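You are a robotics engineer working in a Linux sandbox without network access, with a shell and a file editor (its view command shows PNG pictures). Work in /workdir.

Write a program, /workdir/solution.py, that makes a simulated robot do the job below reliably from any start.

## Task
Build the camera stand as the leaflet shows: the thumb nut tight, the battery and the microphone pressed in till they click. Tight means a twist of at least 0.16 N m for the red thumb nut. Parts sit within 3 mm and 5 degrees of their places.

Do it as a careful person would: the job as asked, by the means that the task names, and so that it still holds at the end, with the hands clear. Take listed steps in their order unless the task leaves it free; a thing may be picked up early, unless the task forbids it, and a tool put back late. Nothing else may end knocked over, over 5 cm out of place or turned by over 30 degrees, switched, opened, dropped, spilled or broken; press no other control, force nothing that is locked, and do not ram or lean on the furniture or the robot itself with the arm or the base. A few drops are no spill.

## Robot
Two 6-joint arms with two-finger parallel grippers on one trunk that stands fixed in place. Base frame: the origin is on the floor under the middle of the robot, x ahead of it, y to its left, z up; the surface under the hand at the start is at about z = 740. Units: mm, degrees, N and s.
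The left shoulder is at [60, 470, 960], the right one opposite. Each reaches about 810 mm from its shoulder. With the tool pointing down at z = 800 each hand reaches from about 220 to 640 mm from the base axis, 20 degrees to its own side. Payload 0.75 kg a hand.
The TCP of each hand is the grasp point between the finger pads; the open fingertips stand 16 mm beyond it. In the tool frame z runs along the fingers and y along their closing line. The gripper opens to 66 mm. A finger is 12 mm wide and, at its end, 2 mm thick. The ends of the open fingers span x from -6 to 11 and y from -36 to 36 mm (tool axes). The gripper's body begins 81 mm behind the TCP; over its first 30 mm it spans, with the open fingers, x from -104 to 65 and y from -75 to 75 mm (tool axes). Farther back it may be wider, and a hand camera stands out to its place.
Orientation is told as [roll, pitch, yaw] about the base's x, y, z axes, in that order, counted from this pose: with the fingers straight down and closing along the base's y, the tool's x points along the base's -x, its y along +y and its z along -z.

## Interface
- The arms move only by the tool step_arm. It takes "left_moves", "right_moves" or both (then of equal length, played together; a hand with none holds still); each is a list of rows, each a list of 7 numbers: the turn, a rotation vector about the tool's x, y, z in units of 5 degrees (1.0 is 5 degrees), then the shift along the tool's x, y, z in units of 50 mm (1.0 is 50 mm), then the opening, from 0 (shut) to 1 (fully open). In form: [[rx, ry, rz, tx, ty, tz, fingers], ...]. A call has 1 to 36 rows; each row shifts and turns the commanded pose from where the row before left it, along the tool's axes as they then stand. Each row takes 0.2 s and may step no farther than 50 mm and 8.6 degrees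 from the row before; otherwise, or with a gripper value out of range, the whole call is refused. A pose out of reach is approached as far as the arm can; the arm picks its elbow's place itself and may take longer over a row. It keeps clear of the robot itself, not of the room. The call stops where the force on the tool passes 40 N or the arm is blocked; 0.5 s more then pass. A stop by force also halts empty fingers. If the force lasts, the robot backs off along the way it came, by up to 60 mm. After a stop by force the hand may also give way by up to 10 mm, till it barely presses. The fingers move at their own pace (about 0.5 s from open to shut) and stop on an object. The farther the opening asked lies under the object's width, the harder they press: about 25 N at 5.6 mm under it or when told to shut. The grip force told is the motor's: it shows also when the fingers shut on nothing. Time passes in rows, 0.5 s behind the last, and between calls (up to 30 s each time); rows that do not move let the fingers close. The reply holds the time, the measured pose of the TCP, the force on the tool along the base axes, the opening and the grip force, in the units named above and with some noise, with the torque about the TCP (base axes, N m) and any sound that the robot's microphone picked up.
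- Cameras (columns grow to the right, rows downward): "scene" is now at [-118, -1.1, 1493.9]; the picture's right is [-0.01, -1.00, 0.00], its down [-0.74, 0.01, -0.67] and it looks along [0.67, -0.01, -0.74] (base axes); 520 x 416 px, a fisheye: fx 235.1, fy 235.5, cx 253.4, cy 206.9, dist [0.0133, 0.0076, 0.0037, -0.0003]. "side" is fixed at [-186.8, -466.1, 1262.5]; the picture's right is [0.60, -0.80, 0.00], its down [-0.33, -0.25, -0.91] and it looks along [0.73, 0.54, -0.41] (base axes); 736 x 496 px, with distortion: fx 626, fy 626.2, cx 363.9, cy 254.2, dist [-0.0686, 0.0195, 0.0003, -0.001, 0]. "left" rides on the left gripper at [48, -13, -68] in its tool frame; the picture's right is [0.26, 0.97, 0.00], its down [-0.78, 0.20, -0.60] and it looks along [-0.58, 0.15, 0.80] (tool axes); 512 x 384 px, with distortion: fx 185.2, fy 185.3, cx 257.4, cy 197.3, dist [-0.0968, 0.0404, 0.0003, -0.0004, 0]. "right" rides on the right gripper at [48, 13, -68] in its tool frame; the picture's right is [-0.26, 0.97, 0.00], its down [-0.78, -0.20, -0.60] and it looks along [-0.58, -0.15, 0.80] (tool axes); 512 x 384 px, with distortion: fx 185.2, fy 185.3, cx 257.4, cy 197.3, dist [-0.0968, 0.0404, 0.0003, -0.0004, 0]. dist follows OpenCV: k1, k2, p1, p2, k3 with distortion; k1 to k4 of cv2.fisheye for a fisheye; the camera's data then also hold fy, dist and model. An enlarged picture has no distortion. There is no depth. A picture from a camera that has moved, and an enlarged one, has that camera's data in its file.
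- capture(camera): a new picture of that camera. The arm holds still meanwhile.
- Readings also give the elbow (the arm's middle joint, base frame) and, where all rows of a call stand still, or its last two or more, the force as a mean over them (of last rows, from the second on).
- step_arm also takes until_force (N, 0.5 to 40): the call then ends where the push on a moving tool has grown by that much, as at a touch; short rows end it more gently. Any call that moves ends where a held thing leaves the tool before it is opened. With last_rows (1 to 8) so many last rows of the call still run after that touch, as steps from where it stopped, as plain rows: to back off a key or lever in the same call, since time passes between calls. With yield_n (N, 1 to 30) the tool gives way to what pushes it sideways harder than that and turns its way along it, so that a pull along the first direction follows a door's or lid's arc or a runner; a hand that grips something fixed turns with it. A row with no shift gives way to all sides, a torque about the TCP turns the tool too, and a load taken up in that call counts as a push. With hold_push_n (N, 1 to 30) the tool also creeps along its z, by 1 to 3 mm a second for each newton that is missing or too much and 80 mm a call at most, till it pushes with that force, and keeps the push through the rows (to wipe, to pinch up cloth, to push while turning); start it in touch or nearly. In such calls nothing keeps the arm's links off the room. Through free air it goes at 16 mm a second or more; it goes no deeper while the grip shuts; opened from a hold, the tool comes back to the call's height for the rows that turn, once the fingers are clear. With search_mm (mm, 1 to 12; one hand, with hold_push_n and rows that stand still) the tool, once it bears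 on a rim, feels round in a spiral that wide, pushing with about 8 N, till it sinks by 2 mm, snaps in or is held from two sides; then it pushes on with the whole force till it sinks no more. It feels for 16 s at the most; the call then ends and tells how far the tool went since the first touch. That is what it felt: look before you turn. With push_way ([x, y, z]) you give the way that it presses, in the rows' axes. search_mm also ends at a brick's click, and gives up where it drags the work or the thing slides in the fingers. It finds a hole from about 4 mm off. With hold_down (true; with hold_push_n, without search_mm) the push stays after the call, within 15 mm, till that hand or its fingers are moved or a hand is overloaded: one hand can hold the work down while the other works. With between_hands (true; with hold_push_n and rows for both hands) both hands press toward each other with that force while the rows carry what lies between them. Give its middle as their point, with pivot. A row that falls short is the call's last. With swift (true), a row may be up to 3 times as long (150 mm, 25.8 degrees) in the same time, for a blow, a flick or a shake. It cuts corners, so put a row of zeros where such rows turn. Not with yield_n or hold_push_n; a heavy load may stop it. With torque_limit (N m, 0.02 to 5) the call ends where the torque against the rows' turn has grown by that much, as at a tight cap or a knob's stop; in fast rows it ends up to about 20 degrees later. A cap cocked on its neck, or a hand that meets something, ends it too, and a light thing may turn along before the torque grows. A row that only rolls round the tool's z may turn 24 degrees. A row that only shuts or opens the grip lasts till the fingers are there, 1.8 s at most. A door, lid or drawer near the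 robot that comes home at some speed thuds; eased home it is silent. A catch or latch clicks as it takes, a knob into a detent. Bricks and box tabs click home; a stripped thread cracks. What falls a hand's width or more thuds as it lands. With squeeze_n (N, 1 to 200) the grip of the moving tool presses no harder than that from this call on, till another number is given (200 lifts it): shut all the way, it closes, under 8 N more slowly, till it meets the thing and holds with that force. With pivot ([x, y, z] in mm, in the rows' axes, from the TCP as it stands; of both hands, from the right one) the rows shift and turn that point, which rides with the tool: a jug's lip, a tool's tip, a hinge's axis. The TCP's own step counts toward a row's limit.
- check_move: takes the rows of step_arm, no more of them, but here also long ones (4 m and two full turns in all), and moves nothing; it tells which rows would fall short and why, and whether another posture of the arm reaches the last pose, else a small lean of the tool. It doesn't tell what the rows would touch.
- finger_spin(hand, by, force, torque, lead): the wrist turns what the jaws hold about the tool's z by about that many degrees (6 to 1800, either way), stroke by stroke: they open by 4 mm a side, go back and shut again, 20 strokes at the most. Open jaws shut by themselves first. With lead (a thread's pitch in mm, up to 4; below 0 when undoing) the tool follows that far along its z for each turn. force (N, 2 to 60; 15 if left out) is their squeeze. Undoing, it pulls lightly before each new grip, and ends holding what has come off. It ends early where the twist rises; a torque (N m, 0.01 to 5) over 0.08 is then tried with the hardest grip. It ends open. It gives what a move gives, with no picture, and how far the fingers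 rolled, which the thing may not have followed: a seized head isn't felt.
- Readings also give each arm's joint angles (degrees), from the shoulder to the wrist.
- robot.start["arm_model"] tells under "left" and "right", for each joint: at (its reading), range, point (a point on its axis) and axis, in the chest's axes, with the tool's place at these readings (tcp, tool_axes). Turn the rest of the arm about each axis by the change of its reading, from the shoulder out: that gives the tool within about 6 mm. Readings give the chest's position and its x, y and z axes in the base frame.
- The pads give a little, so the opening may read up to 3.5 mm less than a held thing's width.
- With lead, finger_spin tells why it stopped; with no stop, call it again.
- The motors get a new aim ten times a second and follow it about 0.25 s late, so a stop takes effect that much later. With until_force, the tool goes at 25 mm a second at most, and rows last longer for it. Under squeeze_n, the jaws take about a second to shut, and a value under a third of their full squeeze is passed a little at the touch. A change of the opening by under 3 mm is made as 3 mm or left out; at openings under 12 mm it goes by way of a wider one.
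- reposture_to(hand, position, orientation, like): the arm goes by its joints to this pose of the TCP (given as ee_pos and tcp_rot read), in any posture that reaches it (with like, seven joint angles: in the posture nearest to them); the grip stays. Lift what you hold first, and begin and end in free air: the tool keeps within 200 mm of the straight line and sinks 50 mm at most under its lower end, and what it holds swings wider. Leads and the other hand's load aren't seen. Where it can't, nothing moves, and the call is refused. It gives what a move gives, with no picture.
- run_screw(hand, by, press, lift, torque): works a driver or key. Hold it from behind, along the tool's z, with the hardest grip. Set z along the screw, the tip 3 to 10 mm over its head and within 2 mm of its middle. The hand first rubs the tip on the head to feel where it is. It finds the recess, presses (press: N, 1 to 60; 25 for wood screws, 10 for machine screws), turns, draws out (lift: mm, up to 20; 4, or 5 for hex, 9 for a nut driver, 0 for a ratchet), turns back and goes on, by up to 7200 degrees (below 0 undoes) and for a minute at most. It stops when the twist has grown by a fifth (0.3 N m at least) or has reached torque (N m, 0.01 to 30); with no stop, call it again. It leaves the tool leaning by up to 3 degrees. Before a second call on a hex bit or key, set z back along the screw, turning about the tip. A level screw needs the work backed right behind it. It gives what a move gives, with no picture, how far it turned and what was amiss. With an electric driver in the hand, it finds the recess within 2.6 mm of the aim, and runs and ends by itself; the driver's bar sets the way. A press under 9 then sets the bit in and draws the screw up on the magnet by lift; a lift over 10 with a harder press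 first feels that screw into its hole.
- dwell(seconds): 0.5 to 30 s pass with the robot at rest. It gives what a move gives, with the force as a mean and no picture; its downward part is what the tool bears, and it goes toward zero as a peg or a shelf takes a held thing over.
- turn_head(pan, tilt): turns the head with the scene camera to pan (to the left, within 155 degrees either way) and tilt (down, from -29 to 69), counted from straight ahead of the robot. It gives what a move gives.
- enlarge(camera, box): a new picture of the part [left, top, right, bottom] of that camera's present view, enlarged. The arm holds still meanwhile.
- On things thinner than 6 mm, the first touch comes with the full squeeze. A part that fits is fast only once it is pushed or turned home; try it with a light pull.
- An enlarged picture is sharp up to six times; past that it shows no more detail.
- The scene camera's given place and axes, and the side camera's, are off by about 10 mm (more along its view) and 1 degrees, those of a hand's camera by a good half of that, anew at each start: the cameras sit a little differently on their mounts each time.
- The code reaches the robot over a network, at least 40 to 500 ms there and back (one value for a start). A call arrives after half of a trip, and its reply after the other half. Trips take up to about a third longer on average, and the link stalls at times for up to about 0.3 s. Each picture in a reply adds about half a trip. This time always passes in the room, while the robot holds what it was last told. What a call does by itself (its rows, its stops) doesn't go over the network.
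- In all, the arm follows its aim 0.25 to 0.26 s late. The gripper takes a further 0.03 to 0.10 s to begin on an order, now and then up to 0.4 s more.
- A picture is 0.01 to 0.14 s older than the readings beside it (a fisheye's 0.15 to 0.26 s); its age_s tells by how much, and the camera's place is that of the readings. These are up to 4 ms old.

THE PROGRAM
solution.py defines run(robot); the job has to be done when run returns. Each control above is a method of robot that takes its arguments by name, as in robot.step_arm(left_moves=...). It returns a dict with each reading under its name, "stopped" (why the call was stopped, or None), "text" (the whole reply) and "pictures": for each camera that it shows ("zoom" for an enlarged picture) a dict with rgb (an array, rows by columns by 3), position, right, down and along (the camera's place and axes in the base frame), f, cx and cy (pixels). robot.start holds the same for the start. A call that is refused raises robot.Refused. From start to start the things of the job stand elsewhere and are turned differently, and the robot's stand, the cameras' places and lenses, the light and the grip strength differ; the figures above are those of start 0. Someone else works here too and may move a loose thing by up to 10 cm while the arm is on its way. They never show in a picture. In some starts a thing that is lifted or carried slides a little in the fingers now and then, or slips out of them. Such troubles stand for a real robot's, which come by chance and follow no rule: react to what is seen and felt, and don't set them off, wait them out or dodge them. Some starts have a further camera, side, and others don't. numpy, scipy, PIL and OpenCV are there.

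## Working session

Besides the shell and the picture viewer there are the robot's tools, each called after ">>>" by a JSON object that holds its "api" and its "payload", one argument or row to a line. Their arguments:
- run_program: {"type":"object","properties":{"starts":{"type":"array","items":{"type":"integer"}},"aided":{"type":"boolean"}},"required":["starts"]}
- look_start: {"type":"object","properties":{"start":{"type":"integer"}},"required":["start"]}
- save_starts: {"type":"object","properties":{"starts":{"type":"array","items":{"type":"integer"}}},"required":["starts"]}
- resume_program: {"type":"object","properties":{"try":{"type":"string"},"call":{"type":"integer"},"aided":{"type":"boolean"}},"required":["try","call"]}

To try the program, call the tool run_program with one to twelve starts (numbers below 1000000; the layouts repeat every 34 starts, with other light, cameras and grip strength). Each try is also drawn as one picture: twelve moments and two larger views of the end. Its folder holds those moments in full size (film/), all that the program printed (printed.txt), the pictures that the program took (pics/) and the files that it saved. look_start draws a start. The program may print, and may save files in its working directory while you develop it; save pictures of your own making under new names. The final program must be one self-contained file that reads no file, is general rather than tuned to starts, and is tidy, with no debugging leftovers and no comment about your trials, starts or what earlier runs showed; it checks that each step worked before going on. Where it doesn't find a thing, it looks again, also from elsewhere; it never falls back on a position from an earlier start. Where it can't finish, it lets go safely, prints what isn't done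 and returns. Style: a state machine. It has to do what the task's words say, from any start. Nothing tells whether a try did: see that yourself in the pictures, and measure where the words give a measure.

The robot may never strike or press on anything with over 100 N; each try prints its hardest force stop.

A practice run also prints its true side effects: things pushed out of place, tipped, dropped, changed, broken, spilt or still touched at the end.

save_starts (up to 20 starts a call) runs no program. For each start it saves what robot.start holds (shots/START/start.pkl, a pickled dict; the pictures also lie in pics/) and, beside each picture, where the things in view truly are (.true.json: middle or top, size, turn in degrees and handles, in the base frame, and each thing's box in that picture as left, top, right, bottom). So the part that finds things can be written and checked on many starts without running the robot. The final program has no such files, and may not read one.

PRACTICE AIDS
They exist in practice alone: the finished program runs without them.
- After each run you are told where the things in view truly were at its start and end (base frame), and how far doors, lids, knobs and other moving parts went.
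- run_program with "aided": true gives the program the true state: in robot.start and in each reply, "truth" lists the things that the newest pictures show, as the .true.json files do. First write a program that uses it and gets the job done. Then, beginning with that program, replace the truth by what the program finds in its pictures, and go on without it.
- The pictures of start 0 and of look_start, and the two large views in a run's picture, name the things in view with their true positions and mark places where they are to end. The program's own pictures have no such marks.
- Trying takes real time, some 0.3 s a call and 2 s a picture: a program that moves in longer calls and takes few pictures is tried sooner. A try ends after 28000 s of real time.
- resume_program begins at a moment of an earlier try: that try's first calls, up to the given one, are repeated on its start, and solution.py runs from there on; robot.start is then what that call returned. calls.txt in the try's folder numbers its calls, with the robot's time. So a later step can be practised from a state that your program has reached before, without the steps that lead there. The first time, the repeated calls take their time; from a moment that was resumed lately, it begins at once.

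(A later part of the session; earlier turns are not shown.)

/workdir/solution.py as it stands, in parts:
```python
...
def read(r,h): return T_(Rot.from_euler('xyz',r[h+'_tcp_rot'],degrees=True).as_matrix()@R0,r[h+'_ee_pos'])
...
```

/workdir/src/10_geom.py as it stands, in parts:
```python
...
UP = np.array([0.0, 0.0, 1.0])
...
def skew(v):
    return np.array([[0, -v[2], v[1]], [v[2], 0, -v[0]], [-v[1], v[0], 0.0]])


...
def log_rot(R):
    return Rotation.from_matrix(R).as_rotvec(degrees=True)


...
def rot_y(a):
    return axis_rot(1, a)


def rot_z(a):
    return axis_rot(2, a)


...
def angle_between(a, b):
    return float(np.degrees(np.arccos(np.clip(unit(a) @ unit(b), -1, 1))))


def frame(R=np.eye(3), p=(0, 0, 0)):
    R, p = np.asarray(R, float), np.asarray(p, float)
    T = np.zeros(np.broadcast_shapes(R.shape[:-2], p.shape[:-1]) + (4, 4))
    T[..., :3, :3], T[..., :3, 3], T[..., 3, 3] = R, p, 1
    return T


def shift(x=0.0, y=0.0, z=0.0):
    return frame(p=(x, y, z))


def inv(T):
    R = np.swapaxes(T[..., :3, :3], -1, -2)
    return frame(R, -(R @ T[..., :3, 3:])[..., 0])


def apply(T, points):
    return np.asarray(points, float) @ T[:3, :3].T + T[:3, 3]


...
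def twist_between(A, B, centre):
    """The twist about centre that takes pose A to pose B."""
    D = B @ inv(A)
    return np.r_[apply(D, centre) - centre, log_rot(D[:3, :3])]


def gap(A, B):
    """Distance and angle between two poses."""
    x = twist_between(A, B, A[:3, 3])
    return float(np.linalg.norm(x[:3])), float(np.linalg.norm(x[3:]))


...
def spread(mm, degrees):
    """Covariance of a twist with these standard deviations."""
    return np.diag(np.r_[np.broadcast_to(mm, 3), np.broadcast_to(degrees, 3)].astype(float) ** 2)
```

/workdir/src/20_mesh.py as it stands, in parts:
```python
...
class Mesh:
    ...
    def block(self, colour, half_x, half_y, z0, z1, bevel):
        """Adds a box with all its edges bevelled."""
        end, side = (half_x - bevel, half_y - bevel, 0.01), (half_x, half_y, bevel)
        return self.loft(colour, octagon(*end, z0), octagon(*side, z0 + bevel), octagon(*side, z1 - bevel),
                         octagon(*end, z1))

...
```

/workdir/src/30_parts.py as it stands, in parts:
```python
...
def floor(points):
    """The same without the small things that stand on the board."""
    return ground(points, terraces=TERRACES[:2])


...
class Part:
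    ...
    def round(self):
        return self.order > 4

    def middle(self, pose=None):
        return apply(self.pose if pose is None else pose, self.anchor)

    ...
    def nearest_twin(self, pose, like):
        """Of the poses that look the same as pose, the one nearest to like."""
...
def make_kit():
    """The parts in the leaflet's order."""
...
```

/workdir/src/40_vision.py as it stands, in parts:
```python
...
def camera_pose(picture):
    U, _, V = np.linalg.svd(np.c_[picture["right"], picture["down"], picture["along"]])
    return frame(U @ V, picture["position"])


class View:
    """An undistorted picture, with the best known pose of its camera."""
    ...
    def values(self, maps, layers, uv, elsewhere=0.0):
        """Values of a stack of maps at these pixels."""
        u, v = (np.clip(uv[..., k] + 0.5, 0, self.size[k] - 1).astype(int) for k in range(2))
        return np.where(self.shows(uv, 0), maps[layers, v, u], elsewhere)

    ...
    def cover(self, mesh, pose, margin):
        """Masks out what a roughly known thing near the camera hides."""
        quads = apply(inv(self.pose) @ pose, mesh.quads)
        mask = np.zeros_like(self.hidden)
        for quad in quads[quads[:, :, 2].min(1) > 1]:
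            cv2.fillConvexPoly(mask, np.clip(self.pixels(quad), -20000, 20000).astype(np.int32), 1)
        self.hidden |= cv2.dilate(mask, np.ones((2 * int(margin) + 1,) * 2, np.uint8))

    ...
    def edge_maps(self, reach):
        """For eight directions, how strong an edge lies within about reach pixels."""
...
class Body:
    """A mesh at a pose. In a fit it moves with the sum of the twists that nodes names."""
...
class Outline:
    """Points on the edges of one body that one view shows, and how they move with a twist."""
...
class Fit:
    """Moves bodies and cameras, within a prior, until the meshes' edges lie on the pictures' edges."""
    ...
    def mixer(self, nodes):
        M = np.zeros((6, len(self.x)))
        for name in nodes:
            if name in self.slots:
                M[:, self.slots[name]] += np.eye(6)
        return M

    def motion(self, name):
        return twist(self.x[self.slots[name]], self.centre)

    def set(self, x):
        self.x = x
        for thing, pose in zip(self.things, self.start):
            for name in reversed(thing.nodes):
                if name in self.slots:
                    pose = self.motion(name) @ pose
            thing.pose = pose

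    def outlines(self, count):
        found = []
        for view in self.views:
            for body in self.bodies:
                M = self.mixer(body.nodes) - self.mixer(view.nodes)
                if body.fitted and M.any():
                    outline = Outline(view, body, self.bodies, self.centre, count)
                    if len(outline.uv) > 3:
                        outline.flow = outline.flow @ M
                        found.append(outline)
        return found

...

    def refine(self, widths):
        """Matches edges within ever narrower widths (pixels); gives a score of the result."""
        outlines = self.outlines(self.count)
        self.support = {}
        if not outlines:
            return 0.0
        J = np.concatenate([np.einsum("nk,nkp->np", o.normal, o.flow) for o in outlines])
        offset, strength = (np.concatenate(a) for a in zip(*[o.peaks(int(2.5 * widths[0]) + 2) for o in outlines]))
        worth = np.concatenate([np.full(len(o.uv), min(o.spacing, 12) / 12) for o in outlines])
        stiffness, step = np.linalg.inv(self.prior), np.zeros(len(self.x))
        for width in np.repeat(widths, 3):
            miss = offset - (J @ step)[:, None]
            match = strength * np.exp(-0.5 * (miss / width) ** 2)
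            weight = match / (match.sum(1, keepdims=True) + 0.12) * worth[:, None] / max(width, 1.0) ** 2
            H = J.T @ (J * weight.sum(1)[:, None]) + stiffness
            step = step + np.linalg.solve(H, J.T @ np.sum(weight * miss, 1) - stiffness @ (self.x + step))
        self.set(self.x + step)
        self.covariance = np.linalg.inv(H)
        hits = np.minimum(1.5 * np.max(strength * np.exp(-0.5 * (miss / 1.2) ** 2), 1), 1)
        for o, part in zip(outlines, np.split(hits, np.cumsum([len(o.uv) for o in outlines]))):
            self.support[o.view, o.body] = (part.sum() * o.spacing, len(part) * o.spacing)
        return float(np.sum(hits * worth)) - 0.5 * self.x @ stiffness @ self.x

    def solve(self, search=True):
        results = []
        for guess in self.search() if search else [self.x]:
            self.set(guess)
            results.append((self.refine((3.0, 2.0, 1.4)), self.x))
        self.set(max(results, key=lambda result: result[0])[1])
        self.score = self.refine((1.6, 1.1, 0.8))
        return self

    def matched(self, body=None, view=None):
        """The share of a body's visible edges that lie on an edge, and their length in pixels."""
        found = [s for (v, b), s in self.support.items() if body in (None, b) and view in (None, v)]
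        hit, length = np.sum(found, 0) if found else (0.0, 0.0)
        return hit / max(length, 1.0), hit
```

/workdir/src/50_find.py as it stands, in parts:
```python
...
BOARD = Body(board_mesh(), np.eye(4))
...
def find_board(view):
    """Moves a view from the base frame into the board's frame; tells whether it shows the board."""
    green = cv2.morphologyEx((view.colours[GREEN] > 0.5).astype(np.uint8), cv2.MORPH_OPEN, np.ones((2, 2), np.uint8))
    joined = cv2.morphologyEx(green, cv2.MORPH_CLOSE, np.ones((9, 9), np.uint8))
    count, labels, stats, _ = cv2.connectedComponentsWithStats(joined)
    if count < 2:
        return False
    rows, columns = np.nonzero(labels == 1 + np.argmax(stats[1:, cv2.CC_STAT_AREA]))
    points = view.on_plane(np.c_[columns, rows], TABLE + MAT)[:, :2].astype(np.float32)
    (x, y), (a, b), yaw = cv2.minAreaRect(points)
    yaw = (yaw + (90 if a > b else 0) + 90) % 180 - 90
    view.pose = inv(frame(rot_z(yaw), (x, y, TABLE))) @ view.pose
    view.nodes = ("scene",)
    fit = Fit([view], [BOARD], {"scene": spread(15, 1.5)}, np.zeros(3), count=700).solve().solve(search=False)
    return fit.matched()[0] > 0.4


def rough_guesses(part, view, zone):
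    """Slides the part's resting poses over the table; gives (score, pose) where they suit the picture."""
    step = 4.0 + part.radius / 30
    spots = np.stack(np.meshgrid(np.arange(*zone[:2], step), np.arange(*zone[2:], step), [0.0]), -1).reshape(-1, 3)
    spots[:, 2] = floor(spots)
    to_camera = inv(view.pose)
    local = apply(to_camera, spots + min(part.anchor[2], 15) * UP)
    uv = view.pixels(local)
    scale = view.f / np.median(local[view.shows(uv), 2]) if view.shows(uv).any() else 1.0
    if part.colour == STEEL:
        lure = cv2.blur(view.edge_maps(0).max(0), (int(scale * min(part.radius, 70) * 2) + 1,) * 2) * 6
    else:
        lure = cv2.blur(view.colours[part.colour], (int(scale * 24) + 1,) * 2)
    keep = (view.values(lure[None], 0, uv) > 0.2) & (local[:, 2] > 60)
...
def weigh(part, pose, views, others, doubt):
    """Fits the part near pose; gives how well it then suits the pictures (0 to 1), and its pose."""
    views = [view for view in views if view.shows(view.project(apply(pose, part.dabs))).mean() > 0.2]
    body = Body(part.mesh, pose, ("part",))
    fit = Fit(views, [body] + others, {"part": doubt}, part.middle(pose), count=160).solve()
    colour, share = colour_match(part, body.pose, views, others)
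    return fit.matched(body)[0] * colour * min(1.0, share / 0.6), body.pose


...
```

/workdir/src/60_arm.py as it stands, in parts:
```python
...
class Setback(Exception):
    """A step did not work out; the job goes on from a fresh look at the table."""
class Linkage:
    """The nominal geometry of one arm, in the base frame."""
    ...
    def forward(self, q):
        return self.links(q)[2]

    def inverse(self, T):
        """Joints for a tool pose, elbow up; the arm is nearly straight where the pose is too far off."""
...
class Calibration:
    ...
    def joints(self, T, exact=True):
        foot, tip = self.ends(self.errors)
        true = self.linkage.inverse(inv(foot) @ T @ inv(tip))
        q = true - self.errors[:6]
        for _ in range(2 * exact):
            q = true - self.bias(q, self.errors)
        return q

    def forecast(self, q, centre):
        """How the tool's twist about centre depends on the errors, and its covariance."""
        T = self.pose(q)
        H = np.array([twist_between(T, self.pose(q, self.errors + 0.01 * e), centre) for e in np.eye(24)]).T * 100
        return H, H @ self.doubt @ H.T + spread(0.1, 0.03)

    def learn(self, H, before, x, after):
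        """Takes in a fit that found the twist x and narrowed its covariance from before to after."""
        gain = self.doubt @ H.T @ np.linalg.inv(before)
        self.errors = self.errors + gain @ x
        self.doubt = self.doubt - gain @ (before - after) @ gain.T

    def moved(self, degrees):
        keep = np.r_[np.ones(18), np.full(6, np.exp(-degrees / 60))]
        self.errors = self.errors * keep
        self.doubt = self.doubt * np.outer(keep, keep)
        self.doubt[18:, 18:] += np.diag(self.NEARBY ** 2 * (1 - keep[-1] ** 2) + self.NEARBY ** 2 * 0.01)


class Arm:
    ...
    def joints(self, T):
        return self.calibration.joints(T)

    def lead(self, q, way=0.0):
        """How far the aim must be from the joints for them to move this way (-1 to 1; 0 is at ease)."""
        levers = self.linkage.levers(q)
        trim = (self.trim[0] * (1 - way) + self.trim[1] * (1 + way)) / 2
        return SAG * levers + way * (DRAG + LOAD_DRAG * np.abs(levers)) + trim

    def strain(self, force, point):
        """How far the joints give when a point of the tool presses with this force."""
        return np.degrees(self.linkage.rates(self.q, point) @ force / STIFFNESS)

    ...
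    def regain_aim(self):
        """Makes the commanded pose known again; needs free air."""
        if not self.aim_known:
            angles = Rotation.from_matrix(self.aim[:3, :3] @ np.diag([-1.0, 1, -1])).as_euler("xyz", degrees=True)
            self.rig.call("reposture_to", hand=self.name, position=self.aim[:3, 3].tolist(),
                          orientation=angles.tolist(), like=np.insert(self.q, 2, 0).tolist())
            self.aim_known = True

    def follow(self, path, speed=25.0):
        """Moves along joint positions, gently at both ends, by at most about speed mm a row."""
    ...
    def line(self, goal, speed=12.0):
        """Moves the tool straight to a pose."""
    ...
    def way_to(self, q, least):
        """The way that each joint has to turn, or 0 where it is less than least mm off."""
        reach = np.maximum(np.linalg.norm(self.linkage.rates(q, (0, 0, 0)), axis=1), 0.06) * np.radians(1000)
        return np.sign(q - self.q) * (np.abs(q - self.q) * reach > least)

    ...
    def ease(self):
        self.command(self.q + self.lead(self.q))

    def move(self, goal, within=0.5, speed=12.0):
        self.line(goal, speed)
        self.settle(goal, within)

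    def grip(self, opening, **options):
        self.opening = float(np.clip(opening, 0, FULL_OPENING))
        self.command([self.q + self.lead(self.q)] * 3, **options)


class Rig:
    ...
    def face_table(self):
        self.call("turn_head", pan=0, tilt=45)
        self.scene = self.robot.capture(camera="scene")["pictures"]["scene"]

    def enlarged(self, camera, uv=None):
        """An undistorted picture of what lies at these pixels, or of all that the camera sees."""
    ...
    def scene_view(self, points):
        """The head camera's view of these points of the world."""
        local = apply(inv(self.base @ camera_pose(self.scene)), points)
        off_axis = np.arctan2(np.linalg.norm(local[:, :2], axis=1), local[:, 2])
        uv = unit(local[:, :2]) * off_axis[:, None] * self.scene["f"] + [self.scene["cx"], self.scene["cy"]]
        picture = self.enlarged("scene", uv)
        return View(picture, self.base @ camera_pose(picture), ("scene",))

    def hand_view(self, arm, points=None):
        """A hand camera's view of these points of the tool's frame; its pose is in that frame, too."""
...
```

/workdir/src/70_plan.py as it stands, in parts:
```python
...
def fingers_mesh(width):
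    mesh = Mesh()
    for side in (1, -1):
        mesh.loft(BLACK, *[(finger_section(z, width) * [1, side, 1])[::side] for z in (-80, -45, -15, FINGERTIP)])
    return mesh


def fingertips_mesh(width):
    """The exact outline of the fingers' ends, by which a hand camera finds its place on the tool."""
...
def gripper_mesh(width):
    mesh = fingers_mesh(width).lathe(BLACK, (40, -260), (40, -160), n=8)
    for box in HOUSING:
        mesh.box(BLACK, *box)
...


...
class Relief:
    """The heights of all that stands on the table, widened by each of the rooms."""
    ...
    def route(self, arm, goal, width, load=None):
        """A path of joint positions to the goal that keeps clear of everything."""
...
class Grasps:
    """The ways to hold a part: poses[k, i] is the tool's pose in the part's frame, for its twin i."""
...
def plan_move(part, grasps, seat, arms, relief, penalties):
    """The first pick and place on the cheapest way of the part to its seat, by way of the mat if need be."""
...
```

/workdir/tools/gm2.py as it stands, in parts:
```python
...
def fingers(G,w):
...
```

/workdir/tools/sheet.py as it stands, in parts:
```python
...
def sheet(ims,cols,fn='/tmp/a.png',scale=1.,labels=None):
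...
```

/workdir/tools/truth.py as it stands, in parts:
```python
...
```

```bash
cd /workdir; python3 - <<'E'
p='/workdir/src/40_vision.py'; s=open(p).read()
a=s.index('    def outlines(self, count):'); b=s.index('    def refine(self, widths):')
s=s[:a]+'''    def outlines(self, count, moving=None):
        found = []
        for view in self.views:
            for body in self.bodies:
                M = self.mixer(body.nodes) - self.mixer(view.nodes)
                if body.fitted and (M if moving is None else M[:, self.slots[moving]]).any():
                    outline = Outline(view, body, self.bodies, self.centre, count)
                    if len(outline.uv) > 3:
                        outline.flow = outline.flow @ M
                        found.append(outline)
        return found

    def search(self, name, tries=1500):
        """Coarse-to-fine random search of one twist's prior; gives a few distinct best guesses."""
        outlines, slot = self.outlines(self.count // 3, name), self.slots[name]
        if not outlines:
            return [self.x]
        rng = np.random.default_rng(0)
        root = np.linalg.cholesky(self.prior[slot, slot])
        flows = [(o.flow[:, :, slot] @ root).astype(np.float32) for o in outlines]
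        blur = max(np.sqrt(np.mean(np.sum(flow ** 2, (1, 2)))) for flow in flows)
        start = np.linalg.solve(root, self.x[slot])
        z, scale = start[None], 1.2
        while True:
            reach = int(np.clip(2 ** np.round(np.log2(blur * scale / 3)), 1, 16))
            noise = scale * rng.standard_normal((tries, 6))
            noise[:len(z)] = 0
            z = z[np.arange(tries) % len(z)] + noise
            moves = (z - start).astype(np.float32)
            score = -0.5 * np.sum(z * z, 1) * (0.6 if reach < 3 else 0.15)
            for o, flow in zip(outlines, flows):
                u, v = (np.clip(o.uv[:, k] + 0.5 + moves @ flow[:, k].T, 0, o.view.size[k] - 1).astype(int)
                        for k in range(2))
                score += o.view.edge_maps(reach)[o.turn, v, u].sum(1) * min(o.spacing, 12) / 8
            z = z[np.argsort(-score)]
            if blur * scale < 2.5:
                break
            z, scale = z[:40], scale * 0.6
        across = np.concatenate([np.einsum("nk,nkp->np", o.normal, flow) for o, flow in zip(outlines, flows)])
        best = [z[0]]
        for guess in z[1:300]:
            if len(best) < 3 and min(np.sqrt(np.mean((across @ (guess - b)) ** 2)) for b in best) > 2.5:
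                best.append(guess)
        guesses = np.tile(self.x, (len(best), 1))
        guesses[:, slot] = np.array(best) @ root.T
        return guesses

'''+s[b:]
a=s.index('    def solve(self, search=True):'); b=s.index('    def matched(')
s=s[:a]+'''    def solve(self, *searched):
        """Searches for the named twists one after the other, and refines all together."""
        for name in searched:
            results = []
            for guess in self.search(name):
                self.set(guess)
                results.append((self.refine((3.0, 2.0, 1.4)), self.x))
            self.set(max(results, key=lambda result: result[0])[1])
        self.refine((2.0, 1.4, 1.0))
        self.refine((1.2, 0.8))
        return self

    def found(self, name):
        """A twist that was fitted, and its covariance."""
        return self.x[self.slots[name]], self.covariance[self.slots[name], self.slots[name]]

'''+s[b:]
open(p,'w').write(s)

p='/workdir/src/50_find.py'; s=open(p).read()
s=s.replace('count=700).solve().solve(search=False)','count=700).solve("scene")').replace('count=160).solve()','count=160).solve("part")')
s=s.replace('''    spots[:, 2] = floor(spots)
''','''    spots = spots[(spots[:, 0] < 175) | (np.abs(spots[:, 1]) > 260) | (spots[:, 0] < 205) & (np.abs(spots[:, 1]) > 140)]
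    spots[:, 2] = floor(spots)
''')
open(p,'w').write(s)
p='/workdir/src/10_geom.py'; s=open(p).read()
s=s.rstrip('\n')+'''


def carried(covariance, T, centre):
    """A covariance given in the axes of frame T and about its origin, as one about centre in the world."""
    R = T[:3, :3]
    A = np.block([[R, np.radians(skew(T[:3, 3] - centre)) @ R], [np.zeros((3, 3)), R]])
    return A @ covariance @ A.T


def cube(middle, half):
    return middle + np.array(list(itertools.product((-1, 1), repeat=3))) * half


'''
open(p,'w').write(s)
E
cat > src/80_job.py <<'E'
# ---------------------------------------------------------------- the job

PARKED = np.array([-30.0, -25, 100, 0, 100, 0])
TRIES = 10


class Job:
    """The state machine. Each state is a method that does one step and names the next."""

    def __init__(self, robot):
        self.rig = Rig(robot)
        self.arms = self.rig.arms
        self.kit = {part.name: part for part in make_kit()}
        self.grasps = {name: Grasps(part) for name, part in self.kit.items()}
        self.penalties = {name: np.zeros((2, len(grasps.poses))) for name, grasps in self.grasps.items()}
        self.tries = dict.fromkeys(self.kit, 0)
        self.part = self.move = self.grip = None

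    def run(self):
        state = self.start
        while state:
            try:
                state = state()
            except Setback as setback:
                print(f"Setback: {setback}.")
                state = self.recover

    # ------------------------------------------------------------ what is where

    def seat(self, part):
        return (self.kit[part.base].pose if part.base else np.eye(4)) @ part.seat

    def placed(self, *but):
        return [part for part in self.kit.values() if part.pose is not None and part not in but]

    def relief(self, *but):
        return Relief(self.placed(*but))

    def bodies(self, *but):
        """The board and the parts; those that the stand is made of so far move together in a fit."""
        bodies = {part: Body(part.mesh, part.pose, ("stand",) * (part.seated and part.name != "battery"), part.seated)
                  for part in self.placed(*but)}
        return {None: BOARD, **bodies}

    def hand_views(self, arm, points):
        """The whole picture of a hand's camera and one of these points enlarged, without the fingers."""
        views = [self.rig.hand_view(arm), self.rig.hand_view(arm, apply(inv(arm.pose), points))]
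        for view in views:
            view.cover(fingers_mesh(arm.width), np.eye(4), view.f / 70)
            view.pose = arm.pose @ view.pose
        return views

    def locate(self, arm, views, bodies, centre, priors=None, searched=()):
        """Fits the bodies to the views, and corrects the arm's calibration by what is fixed among them."""
        H, doubt = arm.calibration.forecast(arm.q, centre)
        priors = {"hand": doubt, "stand": spread(0.7, 0.5), "scene": spread(0.5, 0.1), **(priors or {})}
        fit = Fit(views, list(bodies.values()), priors, centre).solve("hand", *searched)
        for part, body in bodies.items():
            if part is not None and part.seated:
                part.pose = body.pose
        if fit.matched(BOARD)[0] > 0.3 or fit.matched()[0] > 0.4:
            arm.calibration.learn(H, doubt, *fit.found("hand"))
        return fit

    def look_at_held(self, scene):
        """Measures how the part sits in the jaws, and where the hand is relative to the stand."""
        arm, part = self.move.arm, self.part
        pose = arm.pose @ self.grip
        points = apply(pose, part.corners)
        focus = np.r_[points, cube(pose[:3, 3] - 10 * UP, 22)]
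        views = self.hand_views(arm, focus)
        if scene:
            views.append(self.rig.scene_view(np.r_[focus, cube(pose[:3, 3], 45)]))
            views[-1].cover(gripper_mesh(arm.width), arm.pose, views[-1].f / 300)
        bodies = self.bodies(part)
        held = bodies[part] = Body(part.mesh, pose, ("hand", "grip"))
        priors = {"grip": carried(spread((3, 0.7, 3), (1.5, 5, 1.5)), arm.pose @ shift(*PINCH), pose[:3, 3])}
        if part.base:
            bodies[self.kit[part.base]].nodes += ("base",)
            priors["base"] = spread(0.4, 0.5)
        fit = self.locate(arm, views, bodies, pose[:3, 3], priors, ("grip",))
        if fit.matched(held)[0] < 0.25:
            raise Setback(f"the {part.name} is not seen in the jaws")
        self.grip = inv(arm.pose) @ held.pose

    # ------------------------------------------------------------ ways of moving

    def travel(self, arm, goal, relief):
        """Takes an arm, with what it holds, to these joint positions."""
        load = None if self.grip is None else apply(self.grip, np.r_[self.part.dabs, self.part.corners[::3]])
        arm.regain_aim()
        arm.follow(relief.route(arm, goal, arm.width, load))

    def park(self, arm):
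        if not arm.parked:
            self.travel(arm, PARKED, self.relief())
            arm.ease()
            arm.parked = True

    def check_hold(self):
        if not self.move.width - 5 < self.move.arm.width < self.move.width + 2.5:
            raise Setback(f"the jaws do not hold the {self.part.name}")

    def let_go(self, arm, play=10.0):
        """Opens the jaws and draws them back."""
        arm.grip(arm.width + play)
        self.grip = None
        arm.line(arm.pose @ shift(z=-BACK_OFF))

    def height(self, target):
        """How far the held part is above a pose."""
        return (inv(target) @ self.move.arm.pose @ self.grip)[2, 3]

    def tool_for(self, target, height):
        return target @ shift(z=height) @ inv(self.grip)

    def lower(self, target, to):
        """Lowers the held part along the target's axis till it is this high, or till it is held up."""
        arm = self.move.arm
        height = self.height(target)
        while height > to and self.height(target) - height < 3.0:
            height = max(height - 1.5, to)
            q = arm.joints(self.tool_for(target, height))
            arm.command(q + arm.lead(q, arm.way_to(q, 0.1)))
        return self.height(target)

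    def push(self, target, force):
        """Presses the held part toward the target, and rocks it a little."""
        arm = self.move.arm
        q = arm.joints(self.tool_for(target, self.height(target) - 1))
        aim = q + arm.lead(q, arm.way_to(q, 0.1)) \
            + arm.strain(-force * UP, self.grip[:3, 3])
        arm.command([aim] * 3)
        return self.height(target)

    # ------------------------------------------------------------ states

    def start(self):
        """Clears the head camera's view and finds the board."""
        for arm in self.arms:
            arm.regain_aim()
            arm.follow(np.linspace(arm.q, PARKED, 30), speed=35)
            arm.parked = True
        self.rig.face_table()
        for half in (160, 200, 130):
            picture = self.rig.enlarged("scene", np.array([[260 - half, 208], [260 + half, 208]]))
            view = View(picture, camera_pose(picture))
            if find_board(view):
                self.rig.base = view.pose @ inv(camera_pose(picture))
                self.table_views(spread(4, 0.4))
                for arm in self.arms:
                    arm.calibration.base = self.rig.base
                self.kit["column"].pose = shift(*COLUMN_HOLDER, MAT)
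                return self.calibrate
        print("Not done: the board was not found.")
        return None

    def table_views(self, doubt):
        """Three enlarged views that cover the table; they also correct the head camera's pose."""
        views = [self.rig.scene_view(cube((10, y, 15), (250, 190, 15))) for y in (330, 0, -330)]
        fit = Fit(views, list(self.bodies().values()), {"scene": doubt}, np.zeros(3), count=600).solve("scene")
        self.rig.base = fit.motion("scene") @ self.rig.base
        return views

    def calibrate(self):
        """Each hand looks at its fingertips and at the board from a few poses."""
        relief = self.relief()
        for arm in self.arms:
            arm.opening = 44.0
            shoulder = apply(self.rig.base, arm.linkage.shoulder)
            looks, tips = [], []
            for x, y, tilt, roll in ((-60, 230, 10, 0), (-50, 130, 30, 50), (-40, 130, 30, -50)):
                spot = np.array([x, -y * arm.side, 170.0])
                way = np.degrees(np.arctan2(*(spot - shoulder)[1::-1]))
                R = rot_z(way) @ rot_y(-tilt) @ np.diag([-1.0, 1, -1]) @ rot_z(roll)
                self.travel(arm, np.clip(arm.joints(frame(R, spot)), *JOINT_RANGE), relief)
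                arm.ease()
                looks.append((arm.q, self.rig.hand_view(arm)))
                tips.append(self.rig.hand_view(arm, cube((3, 0, 2), (20, 45, 20))))
            fit = Fit(tips, [Body(fingertips_mesh(arm.width), np.eye(4))], {"hand": spread(4.5, 0.4)},
                      arm.camera[:3, 3]).solve("hand").solve("hand")
            arm.mount_error = fit.motion("hand")
            for q, view in looks:
                view.pose = arm.mount_error @ view.pose
                view.cover(fingers_mesh(arm.width), np.eye(4), 3)
                view.pose = arm.calibration.pose(q) @ view.pose
                H, doubt = arm.calibration.forecast(q, view.pose[:3, 3])
                fit = Fit([view], [BOARD], {"hand": doubt}, view.pose[:3, 3], count=700).solve("hand").solve("hand")
                if fit.matched()[0] > 0.35:
                    arm.calibration.learn(H, doubt, *fit.found("hand"))
                arm.calibration.moved(60)
            self.park(arm)
        return self.survey

    def survey(self):
        """With both hands out of the way, checks what is built and finds what is not."""
        for arm in self.arms:
            self.park(arm)
        views = self.table_views(spread(0.5, 0.1))
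        for part in sorted(self.kit.values(), key=lambda part: -part.radius):
            if part.seated:
                continue
            others = [Body(body.mesh, body.pose, fitted=False) for body in self.bodies(part).values()]
            score = 0.0
            if part.pose is not None:
                score, pose = weigh(part, part.pose, views, others, spread(2, 3))
            if score < 0.45:
                score, pose = find(part, views, others)
            if score > 0.3:
                part.pose = pose
        self.part = next((part for part in self.kit.values() if not part.seated), None)
        return self.plan if self.part else self.finish

    def plan(self):
        part = self.part
        self.tries[part.name] += 1
        if self.tries[part.name] > TRIES or part.pose is None:
            return self.finish
        self.move = plan_move(part, self.grasps[part.name], self.seat(part), self.arms, self.relief(part),
                              self.penalties[part.name])
        return self.reach

    def reach(self):
        """Goes to just before the part, and looks at it from close by."""
        arm, part = self.move.arm, self.part
        arm.opening = min(self.move.width + 20, FULL_OPENING)
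        self.travel(arm, arm.joints(part.pose @ self.move.grasp @ shift(z=-BACK_OFF)), self.relief())
        arm.ease()
        for back, doubt in ((25, spread(5, 6)), (0, spread(1.5, 2))):
            views = self.hand_views(arm, cube(part.middle(), min(part.radius, 70) + 10))
            bodies = self.bodies(part)
            self.locate(arm, views, bodies, part.middle())
            others = [Body(body.mesh, body.pose, fitted=False) for body in bodies.values()]
            score, pose = weigh(part, part.pose, views, others, doubt)
            if score < 0.3:
                part.pose = None
                arm.line(arm.pose @ shift(z=-40))
                raise Setback(f"the {part.name} is not where it was")
            part.pose = part.nearest_twin(pose, part.pose)
            arm.move(part.pose @ self.move.grasp @ shift(z=-back), within=0.8)
        return self.grasp

    def grasp(self):
        arm, part = self.move.arm, self.part
        arm.grip(0)
        self.grip, part.pose = inv(self.move.grasp), None
        self.check_hold()
        arm.line(shift(z=part.rise) @ arm.pose)
        self.check_hold()
        return self.carry

    def carry(self):
        arm, part = self.move.arm, self.part
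        above = part.travel + 25 if self.move.final else 40
        self.travel(arm, arm.joints(self.tool_for(self.move.target, above)), self.relief())
        arm.ease()
        self.check_hold()
        self.look_at_held(self.move.final)
        return self.fit if self.move.final else self.lay

    def lay(self):
        """Sets the part down on the mat, to take it anew."""
        arm, target = self.move.arm, self.move.target
        arm.move(shift(z=5) @ target @ inv(self.grip), within=1.0)
        arm.line(shift(z=-2) @ target @ inv(self.grip), speed=3)
        self.let_go(arm, 20)
        self.part.pose = target
        return self.survey

    def fit(self):
        """Lines the part up over its seat and lowers it in."""
        arm, part = self.move.arm, self.part
        for _ in range(5):
            for _ in range(3):
                target = part.nearest_twin(self.seat(part), self.move.target)
                arm.move(self.tool_for(target, part.travel + 4), within=0.4)
                self.look_at_held(True)
                target = part.nearest_twin(self.seat(part), self.move.target)
                distance, angle = gap(target @ shift(z=part.travel + 4), arm.pose @ self.grip)
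                if distance < 1.2 and angle < 1.5:
                    break
            arm.settle(self.tool_for(target, part.travel + 3), within=0.4)
            if self.lower(target, -4) < part.travel - 2.5:
                return self.fasten
        raise Setback(f"the {part.name} does not go in")

    def fasten(self):
        arm, part = self.move.arm, self.part
        target = part.nearest_twin(self.seat(part), self.move.target)
        for force in (3, 6, 10, 15, 20, 25) if part.fastening == "click" else (3, 6):
            self.push(target, force)
        arm.ease()
        self.look_at_held(True)
        part.pose, part.seated = arm.pose @ self.grip, True
        self.let_go(arm)
        return self.survey

    def recover(self):
        if self.grip is not None:
            self.let_go(self.move.arm)
        return self.survey

    def finish(self):
        for part in self.kit.values():
            if not part.seated:
                print(f"Not done: the {part.name} is not in its place.")
        return None


def run(robot):
    Job(robot).run()
E
cat > tools/debug.py <<'E'


# ================= development wrapper (not part of the final program)
import time, pickle, traceback, os, builtins
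np.set_printoptions(precision=2, suppress=True, linewidth=200)
_L = open('log.txt', 'w'); _J = {}; _N = [0]; _T0 = time.time()
def LOG(*a):
    j = _J.get('j'); t = j.rig.reply['time_s'] if j else 0
    builtins.print('%6.1f %4.0f' % (t, time.time() - _T0), *a, file=_L, flush=True)
def print(*a):
    LOG('PRINT', *a); builtins.print(*a)
def _overlay(v, bodies):
    im = (255 * (v.rgb / 255.) ** 0.7).astype(np.uint8)
    e = cv2.morphologyEx(v.hidden, cv2.MORPH_GRADIENT, np.ones((2, 2), np.uint8)); im[e > 0] = (0, 255, 255)
    for b in bodies:
        o = Outline(v, b, bodies, np.zeros(3), 5000)
        for u in o.uv: im[int(round(u[1])), int(round(u[0]))] = (255, 0, 255) if b.fitted else (255, 255, 0)
    return im
def _sheet(views, bodies, tag):
    ims = [_overlay(v, bodies) for v in views]; H = max(i.shape[0] for i in ims)
    im = np.hstack([np.pad(i, ((0, H - i.shape[0]), (0, 0), (0, 0))) for i in ims])
    _N[0] += 1; os.makedirs('o', exist_ok=True); cv2.imwrite('o/%03d_%s.jpg' % (_N[0], tag), im[..., ::-1], [1, 92]); return _N[0]
def _name(b):
    for p in _J['j'].kit.values():
        if p.mesh is b.mesh: return p.name[:4]
    return 'brd' if b is BOARD else '?'
def _pose(T): return '%s t%.1f y%.0f' % (T[:3, 3].round(1), angle_between(T[:3, 2], UP), np.degrees(np.arctan2(T[1, 0], T[0, 0])))
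_solve = Fit.solve
def solve(self, *s):
    r = _solve(self, *s)
    if 'hand' in self.slots:
        n = _sheet(self.views, self.bodies, 'fit')
        LOG('  fit#%d' % n, ' '.join('%s%s' % (k, self.x[v].round(1)) for k, v in self.slots.items() if np.abs(self.x[v]).max() > .15),
            ' '.join('%s %.2f/%.0f' % (_name(b), *self.matched(b)) for b in self.bodies if self.matched(b)[1]))
    return r
Fit.solve = solve
_weigh = weigh; _IN = [0]
def weigh(part, pose, views, others, *a, **k):
    r = _weigh(part, pose, views, others, *a, **k)
    if not _IN[0]:
        n = _sheet(views, [Body(part.mesh, r[1])] + others, 'weigh') if views[0].nodes == ('hand',) else 0
        LOG('  weigh#%d' % n, part.name, '%.2f' % r[0], _pose(r[1]), 'moved %.1f %.1f' % gap(pose, part.nearest_twin(r[1], pose)))
    return r
_find = find
def find(part, views, others, *a, **k):
    _IN[0] = 1; r = _find(part, views, others, *a, **k); _IN[0] = 0
    LOG('  find', part.name, '%.2f' % r[0], None if r[1] is None else _pose(r[1])); return r
_call = Rig.call
def call(self, control, **k):
    r = _call(self, control, **k)
    extra = [l for l in r['text'].split('\n') if not l.startswith(('left', 'right', 'time_s', 'chest', 'head'))]
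    if extra or r['stopped']: LOG('    !', control, r['stopped'], extra)
    _J['n'] = _J.get('n', 0) + 1
    return r
Rig.call = call
_settle = Arm.settle
def settle(self, goal, within=0.5):
    n = _J.get('n', 0); e0 = twist_between(self.pose, goal, goal[:3, 3]); _settle(self, goal, within)
    LOG('  settle', self.name[0], 'from', e0.round(1), 'to', twist_between(self.pose, goal, goal[:3, 3]).round(1), 'calls', _J['n'] - n, 'w', self.width)
Arm.settle = settle
def _trace(name):
    f = getattr(Job, name)
    def g(self, target, *a, **k):
        arm = self.move.arm; c = arm.command
        def command(*b, **kk):
            c(*b, **kk); D = inv(target) @ arm.pose @ self.grip
            LOG('    ' + name, a, D[:3, 3].round(1), log_rot(D[:3, :3]).round(1), 'F', arm.force, 'M', arm.torque, 'w', arm.width)
        arm.command = command
        try: return f(self, target, *a, **k)
        finally: del arm.command
    setattr(Job, name, g)
for _n in TRACE: _trace(_n)
_look = Job.look_at_held
def look_at_held(self, *a, **k):
    r = _look(self, *a, **k); p = self.part; held = self.move.arm.pose @ self.grip
    D = inv(p.nearest_twin(self.seat(p), held) if self.move.final else self.move.target) @ held
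    LOG('  held: off', D[:3, 3].round(1), log_rot(D[:3, :3]).round(1), 'grip', twist_between(inv(self.move.grasp), self.grip, PINCH).round(1), 'w', self.move.arm.width); return r
Job.look_at_held = look_at_held
class _Stop(Exception): pass
def _state(name):
    f = getattr(Job, name)
    def g(self):
        if name == 'plan' and (STOP_AT == self.part.name or self.tries[self.part.name] >= MAX_TRIES): raise _Stop()
        LOG('==', name, self.part.name if self.part else '', 'call', _J.get('n')); r = f(self)
        if name == 'plan' and self.move:
            m = self.move; A, B = self.part.pose @ m.grasp, m.target @ m.grasp
            LOG('  move', m.arm.name, 'w', m.width, 'final' if m.final else 'RELAY ' + _pose(m.target), 'tilts %.0f %.0f' % (angle_between(A[:3, 2], -UP), angle_between(B[:3, 2], -UP)), m.arm.joints(A).round(), m.arm.joints(B).round())
        if name == 'calibrate':
            for a in self.arms: LOG('  mount', twist_between(np.eye(4), a.mount_error, a.camera[:3, 3]), 'errors', a.calibration.errors.round(1))
        return r
    setattr(Job, name, g)
for _n in STATES: _state(_n)
_tv = Job.table_views
def table_views(self, *a):
    v = _tv(self, *a); _J['views'] = v; return v
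Job.table_views = table_views
_sv = Job.survey
def survey(self):
    r = _sv(self); LOG('  survey#%d' % _sheet(_J['views'], list(self.bodies().values()), 'survey')); return r
Job.survey = survey
def run(robot):
    j = _J['j'] = Job(robot)
    try: j.run()
    except _Stop: pass
    except Exception: LOG(traceback.format_exc()); builtins.print(traceback.format_exc()[-700:])
    LOG('END', {p.name: _pose(p.pose) for p in j.kit.values() if p.pose is not None}, 'base', inv(j.rig.base)[:3, 3])
    builtins.print('seated', [p.name[:4] for p in j.kit.values() if p.seated], 'tries', list(j.tries.values()), 'real %.0f' % (time.time() - _T0))
E
cat > build.sh <<'E'
#!/bin/bash
# usage: build.sh            -> final;   build.sh dev [STOP_AT] [MAX_TRIES] -> with the development wrapper
cd /workdir
cat src/*.py > solution.py
if [ "$1" = dev ]; then
cat >> solution.py <<X
STOP_AT = "$2"; MAX_TRIES = ${3:-99}
$(cat tools/debug_cfg.py)
X
cat tools/debug.py >> solution.py
fi
python3 -c "exec(open('solution.py').read())" && rm -f log.txt && wc -l solution.py
E
cat > tools/debug_cfg.py <<'E'
TRACE = ('lower', 'push')
STATES = ('start', 'calibrate', 'survey', 'plan', 'reach', 'grasp', 'carry', 'lay', 'fit', 'fasten', 'recover', 'finish')
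E
chmod +x build.sh; ./build.sh dev "thumb nut" 2
python3 - <<'E'
exec(open('/workdir/tools/dev.py').read())
for s in (-1,1):
    L=Linkage(s); print(L.forward(PARKED)); print(L.inverse(frame(rot_z(-30*s)@np.diag([-1,1,-1.]),(250,-580*s,1030))))
E
```

```text
1786 solution.py
[[  -0.86   -0.5     0.08  262.98]
 [  -0.5     0.87    0.04  587.19]
 [  -0.09    0.     -1.   1135.75]
 [   0.      0.      0.      1.  ]]
[-30.07 -26.27 121.17  -0.    85.09  -0.07]
[[  -0.86    0.5     0.08  262.98]
 [   0.5     0.87   -0.04 -587.19]
 [  -0.09    0.     -1.   1135.75]
 [   0.      0.      0.      1.  ]]
[-30.07 -26.27 121.17   0.    85.09  -0.07]
```

```bash
cd /workdir; sed -i 's/^PARKED = .*/PARKED = np.array([-45.0, -26, 115, 0, 88, 0])/' src/80_job.py; ./build.sh dev "thumb nut" 2
```

```text
1786 solution.py
```

>>> {"api": "run_program", "payload": {
  "starts": [0]
}}

```text
start 0: the program ran to its end; ended at 128 s after 50 calls; force stops 0; side effects: none; picture: runs/013_start0/film.png
truly, at the start (base frame, mm): square column middle [598.0, 372.0, 836.0], turned -90.0 degrees; black arm middle [521.0, 245.0, 767.0], turned 0.0 degrees; steel counterweight middle [411.0, -259.0, 761.0], turned -30.0 degrees; ring light middle [562.0, -237.0, 758.0], turned -85.0 degrees; blue camera middle [339.0, 10.0, 761.0], turned 144.0 degrees; orange battery middle [427.0, 361.0, 762.0], turned -17.0 degrees; red thumb nut middle [703.0, -186.0, 747.0], turned 23.0 degrees; microphone middle [612.0, -89.0, 761.0], turned 179.0 degrees; steel foot middle [518.0, 13.0, 771.0], turned -90.0 degrees; project board middle [523.0, 10.0, 759.0], turned -90.0 degrees
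truly, at the end (base frame, mm): square column middle [598.0, 372.0, 836.0], turned -90.0 degrees; black arm middle [521.0, 245.0, 767.0], turned 0.0 degrees; steel counterweight middle [411.0, -259.0, 761.0], turned -30.0 degrees; ring light middle [562.0, -237.0, 758.0], turned -85.0 degrees; blue camera middle [339.0, 10.0, 761.0], turned 144.0 degrees; orange battery middle [427.0, 361.0, 762.0], turned -17.0 degrees; red thumb nut middle [703.0, -186.0, 747.0], turned 23.0 degrees; microphone middle [612.0, -89.0, 761.0], turned 179.0 degrees
Setback: no hand can bring the battery to its place.
Setback: no hand can bring the battery to its place.
seated [] tries [2, 0, 0, 0, 0, 0, 0, 0] real 93
```

```bash
cd /workdir; cat runs/013_start0/log.txt | cut -c1-250; ls runs/013_start0/o
```

```text
   0.0    1 == start  call None
  16.4   12 == calibrate  call 5
  43.0   24   fit#1 hand[ 1.3  1.   0.3  0.6  0.1 -1. ] ? 0.65/861
  43.0   24   fit#2 hand[ 1.2  0.9  0.2  0.5  0.3 -0.9] ? 0.58/843
  43.0   24   fit#3 hand[-7.7 21.4 10.8 -1.3  1.7  1.8] brd 0.84/1719
  43.0   25   fit#4 hand[-7.7 21.4 10.8 -1.3  1.7  1.8] brd 0.84/1717
  43.0   25   fit#5 hand[-1.7  0.7 -1.8 -0.2 -0.1  0. ] brd 0.80/2308
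  43.0   25   fit#6 hand[-1.7  0.7 -1.7 -0.2 -0.1  0. ] brd 0.80/2309
  43.0   25   fit#7 hand[0.6 1.7 0.4 0.4 0.1 0.2] brd 0.80/2468
  43.0   25   fit#8 hand[0.6 1.7 0.3 0.4 0.1 0.2] brd 0.80/2469
  80.2   42   fit#9 hand[-0.2  3.5  2.  -0.5  0.4  0.8] ? 0.78/1275
  80.2   42   fit#10 hand[-0.2  3.5  1.9 -0.6  0.5  0.8] ? 0.78/1267
  80.2   42   fit#11 hand[-3.3 15.9 10.   2.9  1.2 -2.5] brd 0.91/2345
  80.2   42   fit#12 hand[-3.3 16.  10.   2.9  1.2 -2.5] brd 0.91/2340
  80.2   42   fit#13 hand[ 1.3  1.2  1.6 -0.3  0.5 -0.2] brd 0.87/3033
  80.2   43   fit#14 hand[ 1.3  1.2  1.6 -0.3  0.5 -0.2] brd 0.87/3033
  80.2   43   fit#15 hand[-2.8  0.  -1.6  0.1 -0.8 -0.2] brd 0.84/2305
  80.2   43   fit#16 hand[-2.7 -0.  -1.6  0.2 -0.8 -0.2] brd 0.84/2302
  94.1   48   mount [ 1.16  0.86  0.18  0.45  0.26 -0.91] errors [-0.7 -0.5  0.6  1.9  1.2 -0.1  0.   0.2 -0.2 -0.  -0.6  0.  -5.5 15.9  5.6 -0.3 -0.3  0.5 -0.1  0.1 -0.  -0.  -0.  -0. ]
  94.1   48   mount [-0.22  3.53  1.94 -0.56  0.45  0.8 ] errors [-0.  -0.2 -0.5  3.   0.1  1.5  0.   0.1  0.1  0.  -0.   0.  -1.2  7.2  4.2  0.2 -0.  -0.  -0.   0.1  0.   0.1  0.   0. ]
  94.1   48 == survey  call 24
  94.1   59   find arm 0.72 [-53.5 233.9  11.1] t0.3 y0
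  94.1   59   weigh#0 column 0.72 [ 75.6 362.1   9.3] t0.3 y-0 moved 0.7 0.3
  94.1   60   find ring light 0.96 [  39.6 -247.6    8.5] t0.6 y1
  94.1   70   find microphone 0.66 [ 107.3 -101.5    7.6] t47.5 y-2
  94.1   71   find camera 0.50 [-183.3   -0.8   -0.6] t0.7 y145
  94.1   72   find battery 0.84 [-84.2 346.5  23.8] t91.2 y-106
  94.1   75   find counterweight 0.87 [-19.2  89.2  36.5] t88.3 y-102
  94.1   76   find thumb nut 0.70 [ 179.7 -197.1   -0.3] t2.5 y0
  94.1   76   survey#17
  94.1   76 == plan battery call 24
  94.1   77 PRINT Setback: no hand can bring the battery to its place.
  94.1   77 == recover battery call 24
  94.1   77 == survey battery call 24
  94.1   88   weigh#0 arm 0.71 [-53.8 233.8  11.5] t0.4 y0 moved 0.5 0.1
  94.1   88   weigh#0 column 0.75 [ 76.3 362.5   9.5] t0.6 y0 moved 0.8 0.6
  94.1   88   weigh#0 ring light 0.97 [  39.5 -247.5    8.5] t0.6 y1 moved 0.1 0.1
  94.1   88   weigh#0 microphone 0.64 [ 107.2 -101.3    7.3] t47.3 y-2 moved 0.4 0.2
  94.1   88   weigh#0 camera 0.47 [-183.2   -1.    -0.6] t0.2 y144 moved 0.2 0.5
  94.1   88   weigh#0 battery 0.83 [-84.3 346.4  24. ] t91.3 y-106 moved 0.3 0.1
  94.1   88   weigh#0 counterweight 0.88 [-19.3  89.1  36.6] t88.5 y-102 moved 0.1 0.4
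  94.1   88   weigh#0 thumb nut 0.71 [ 179.8 -197.1   -0.4] t2.5 y0 moved 0.2 0.1
  94.1   88   survey#18
  94.1   88 == plan battery call 24
  94.1   89 PRINT Setback: no hand can bring the battery to its place.
  94.1   89 == recover battery call 24
  94.1   89 == survey battery call 24
  94.1   92   weigh#0 arm 0.72 [-54.1 233.6  12. ] t0.4 y0 moved 0.6 0.2
  94.1   92   weigh#0 column 0.76 [ 77.  362.9   9.8] t1.0 y0 moved 0.8 0.4
  94.1   92   weigh#0 ring light 0.97 [  39.5 -247.6    8.5] t0.6 y1 moved 0.1 0.0
  94.1   92   weigh#0 microphone 0.66 [ 107.3 -101.5    7.3] t47.2 y-2 moved 0.2 0.2
  94.1   92   weigh#0 camera 0.50 [-183.1   -1.    -0.5] t0.3 y144 moved 0.1 0.2
  94.1   92   weigh#0 battery 0.84 [-84.4 346.3  24.2] t91.3 y-106 moved 0.3 0.1
  94.1   92   weigh#0 counterweight 0.88 [-19.4  89.1  36.6] t88.3 y-101 moved 0.1 0.3
  94.1   93   weigh#0 thumb nut 0.71 [ 179.9 -197.1   -0.5] t2.5 y0 moved 0.1 0.1
  94.1   93   survey#19
  94.1   93 END {'battery': '[-84.4 346.3  24.2] t91.3 y-106', 'column': '[ 77.  362.9   9.8] t1.0 y0', 'arm': '[-54.1 233.6  12. ] t0.4 y0', 'thumb nut': '[ 179.9 -197.1   -0.5] t2.5 y0', 'counterweight': '[-19.4  89.1  36.6] t88.3 y-101', 'ring lig
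001_fit.jpg
002_fit.jpg
003_fit.jpg
004_fit.jpg
005_fit.jpg
006_fit.jpg
007_fit.jpg
008_fit.jpg
009_fit.jpg
010_fit.jpg
011_fit.jpg
012_fit.jpg
013_fit.jpg
014_fit.jpg
015_fit.jpg
016_fit.jpg
017_survey.jpg
018_survey.jpg
019_survey.jpg
```

View /workdir/runs/013_start0/o/002_fit.jpg

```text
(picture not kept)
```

View /workdir/runs/013_start0/o/017_survey.jpg

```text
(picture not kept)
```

```bash
cd /workdir; cat > /tmp/t.py <<'E'
exec(open('/workdir/tools/dev.py').read())
ims=[];lab=[]
for s,k in ((8,3),(12,3),(13,3),(17,3),(18,3),(20,3),(23,3),(24,3),(26,3),(11,3),(20,1),(22,1),(23,1),(24,1),(26,1),(27,1),(11,1),(1,1)):
    L=pickle.load(open(glob.glob(f'runs/01[02]_start{s}/log.pkl')[0],'rb')); im=L[k]['pic']['rgb']
    ims.append(im[110:370,230:490] if k==3 else im[130:390,20:280]); lab.append(s)
sheet(ims,6,labels=lab,scale=1.2)
E
python3 /tmp/t.py
```

```text
(no output)
```

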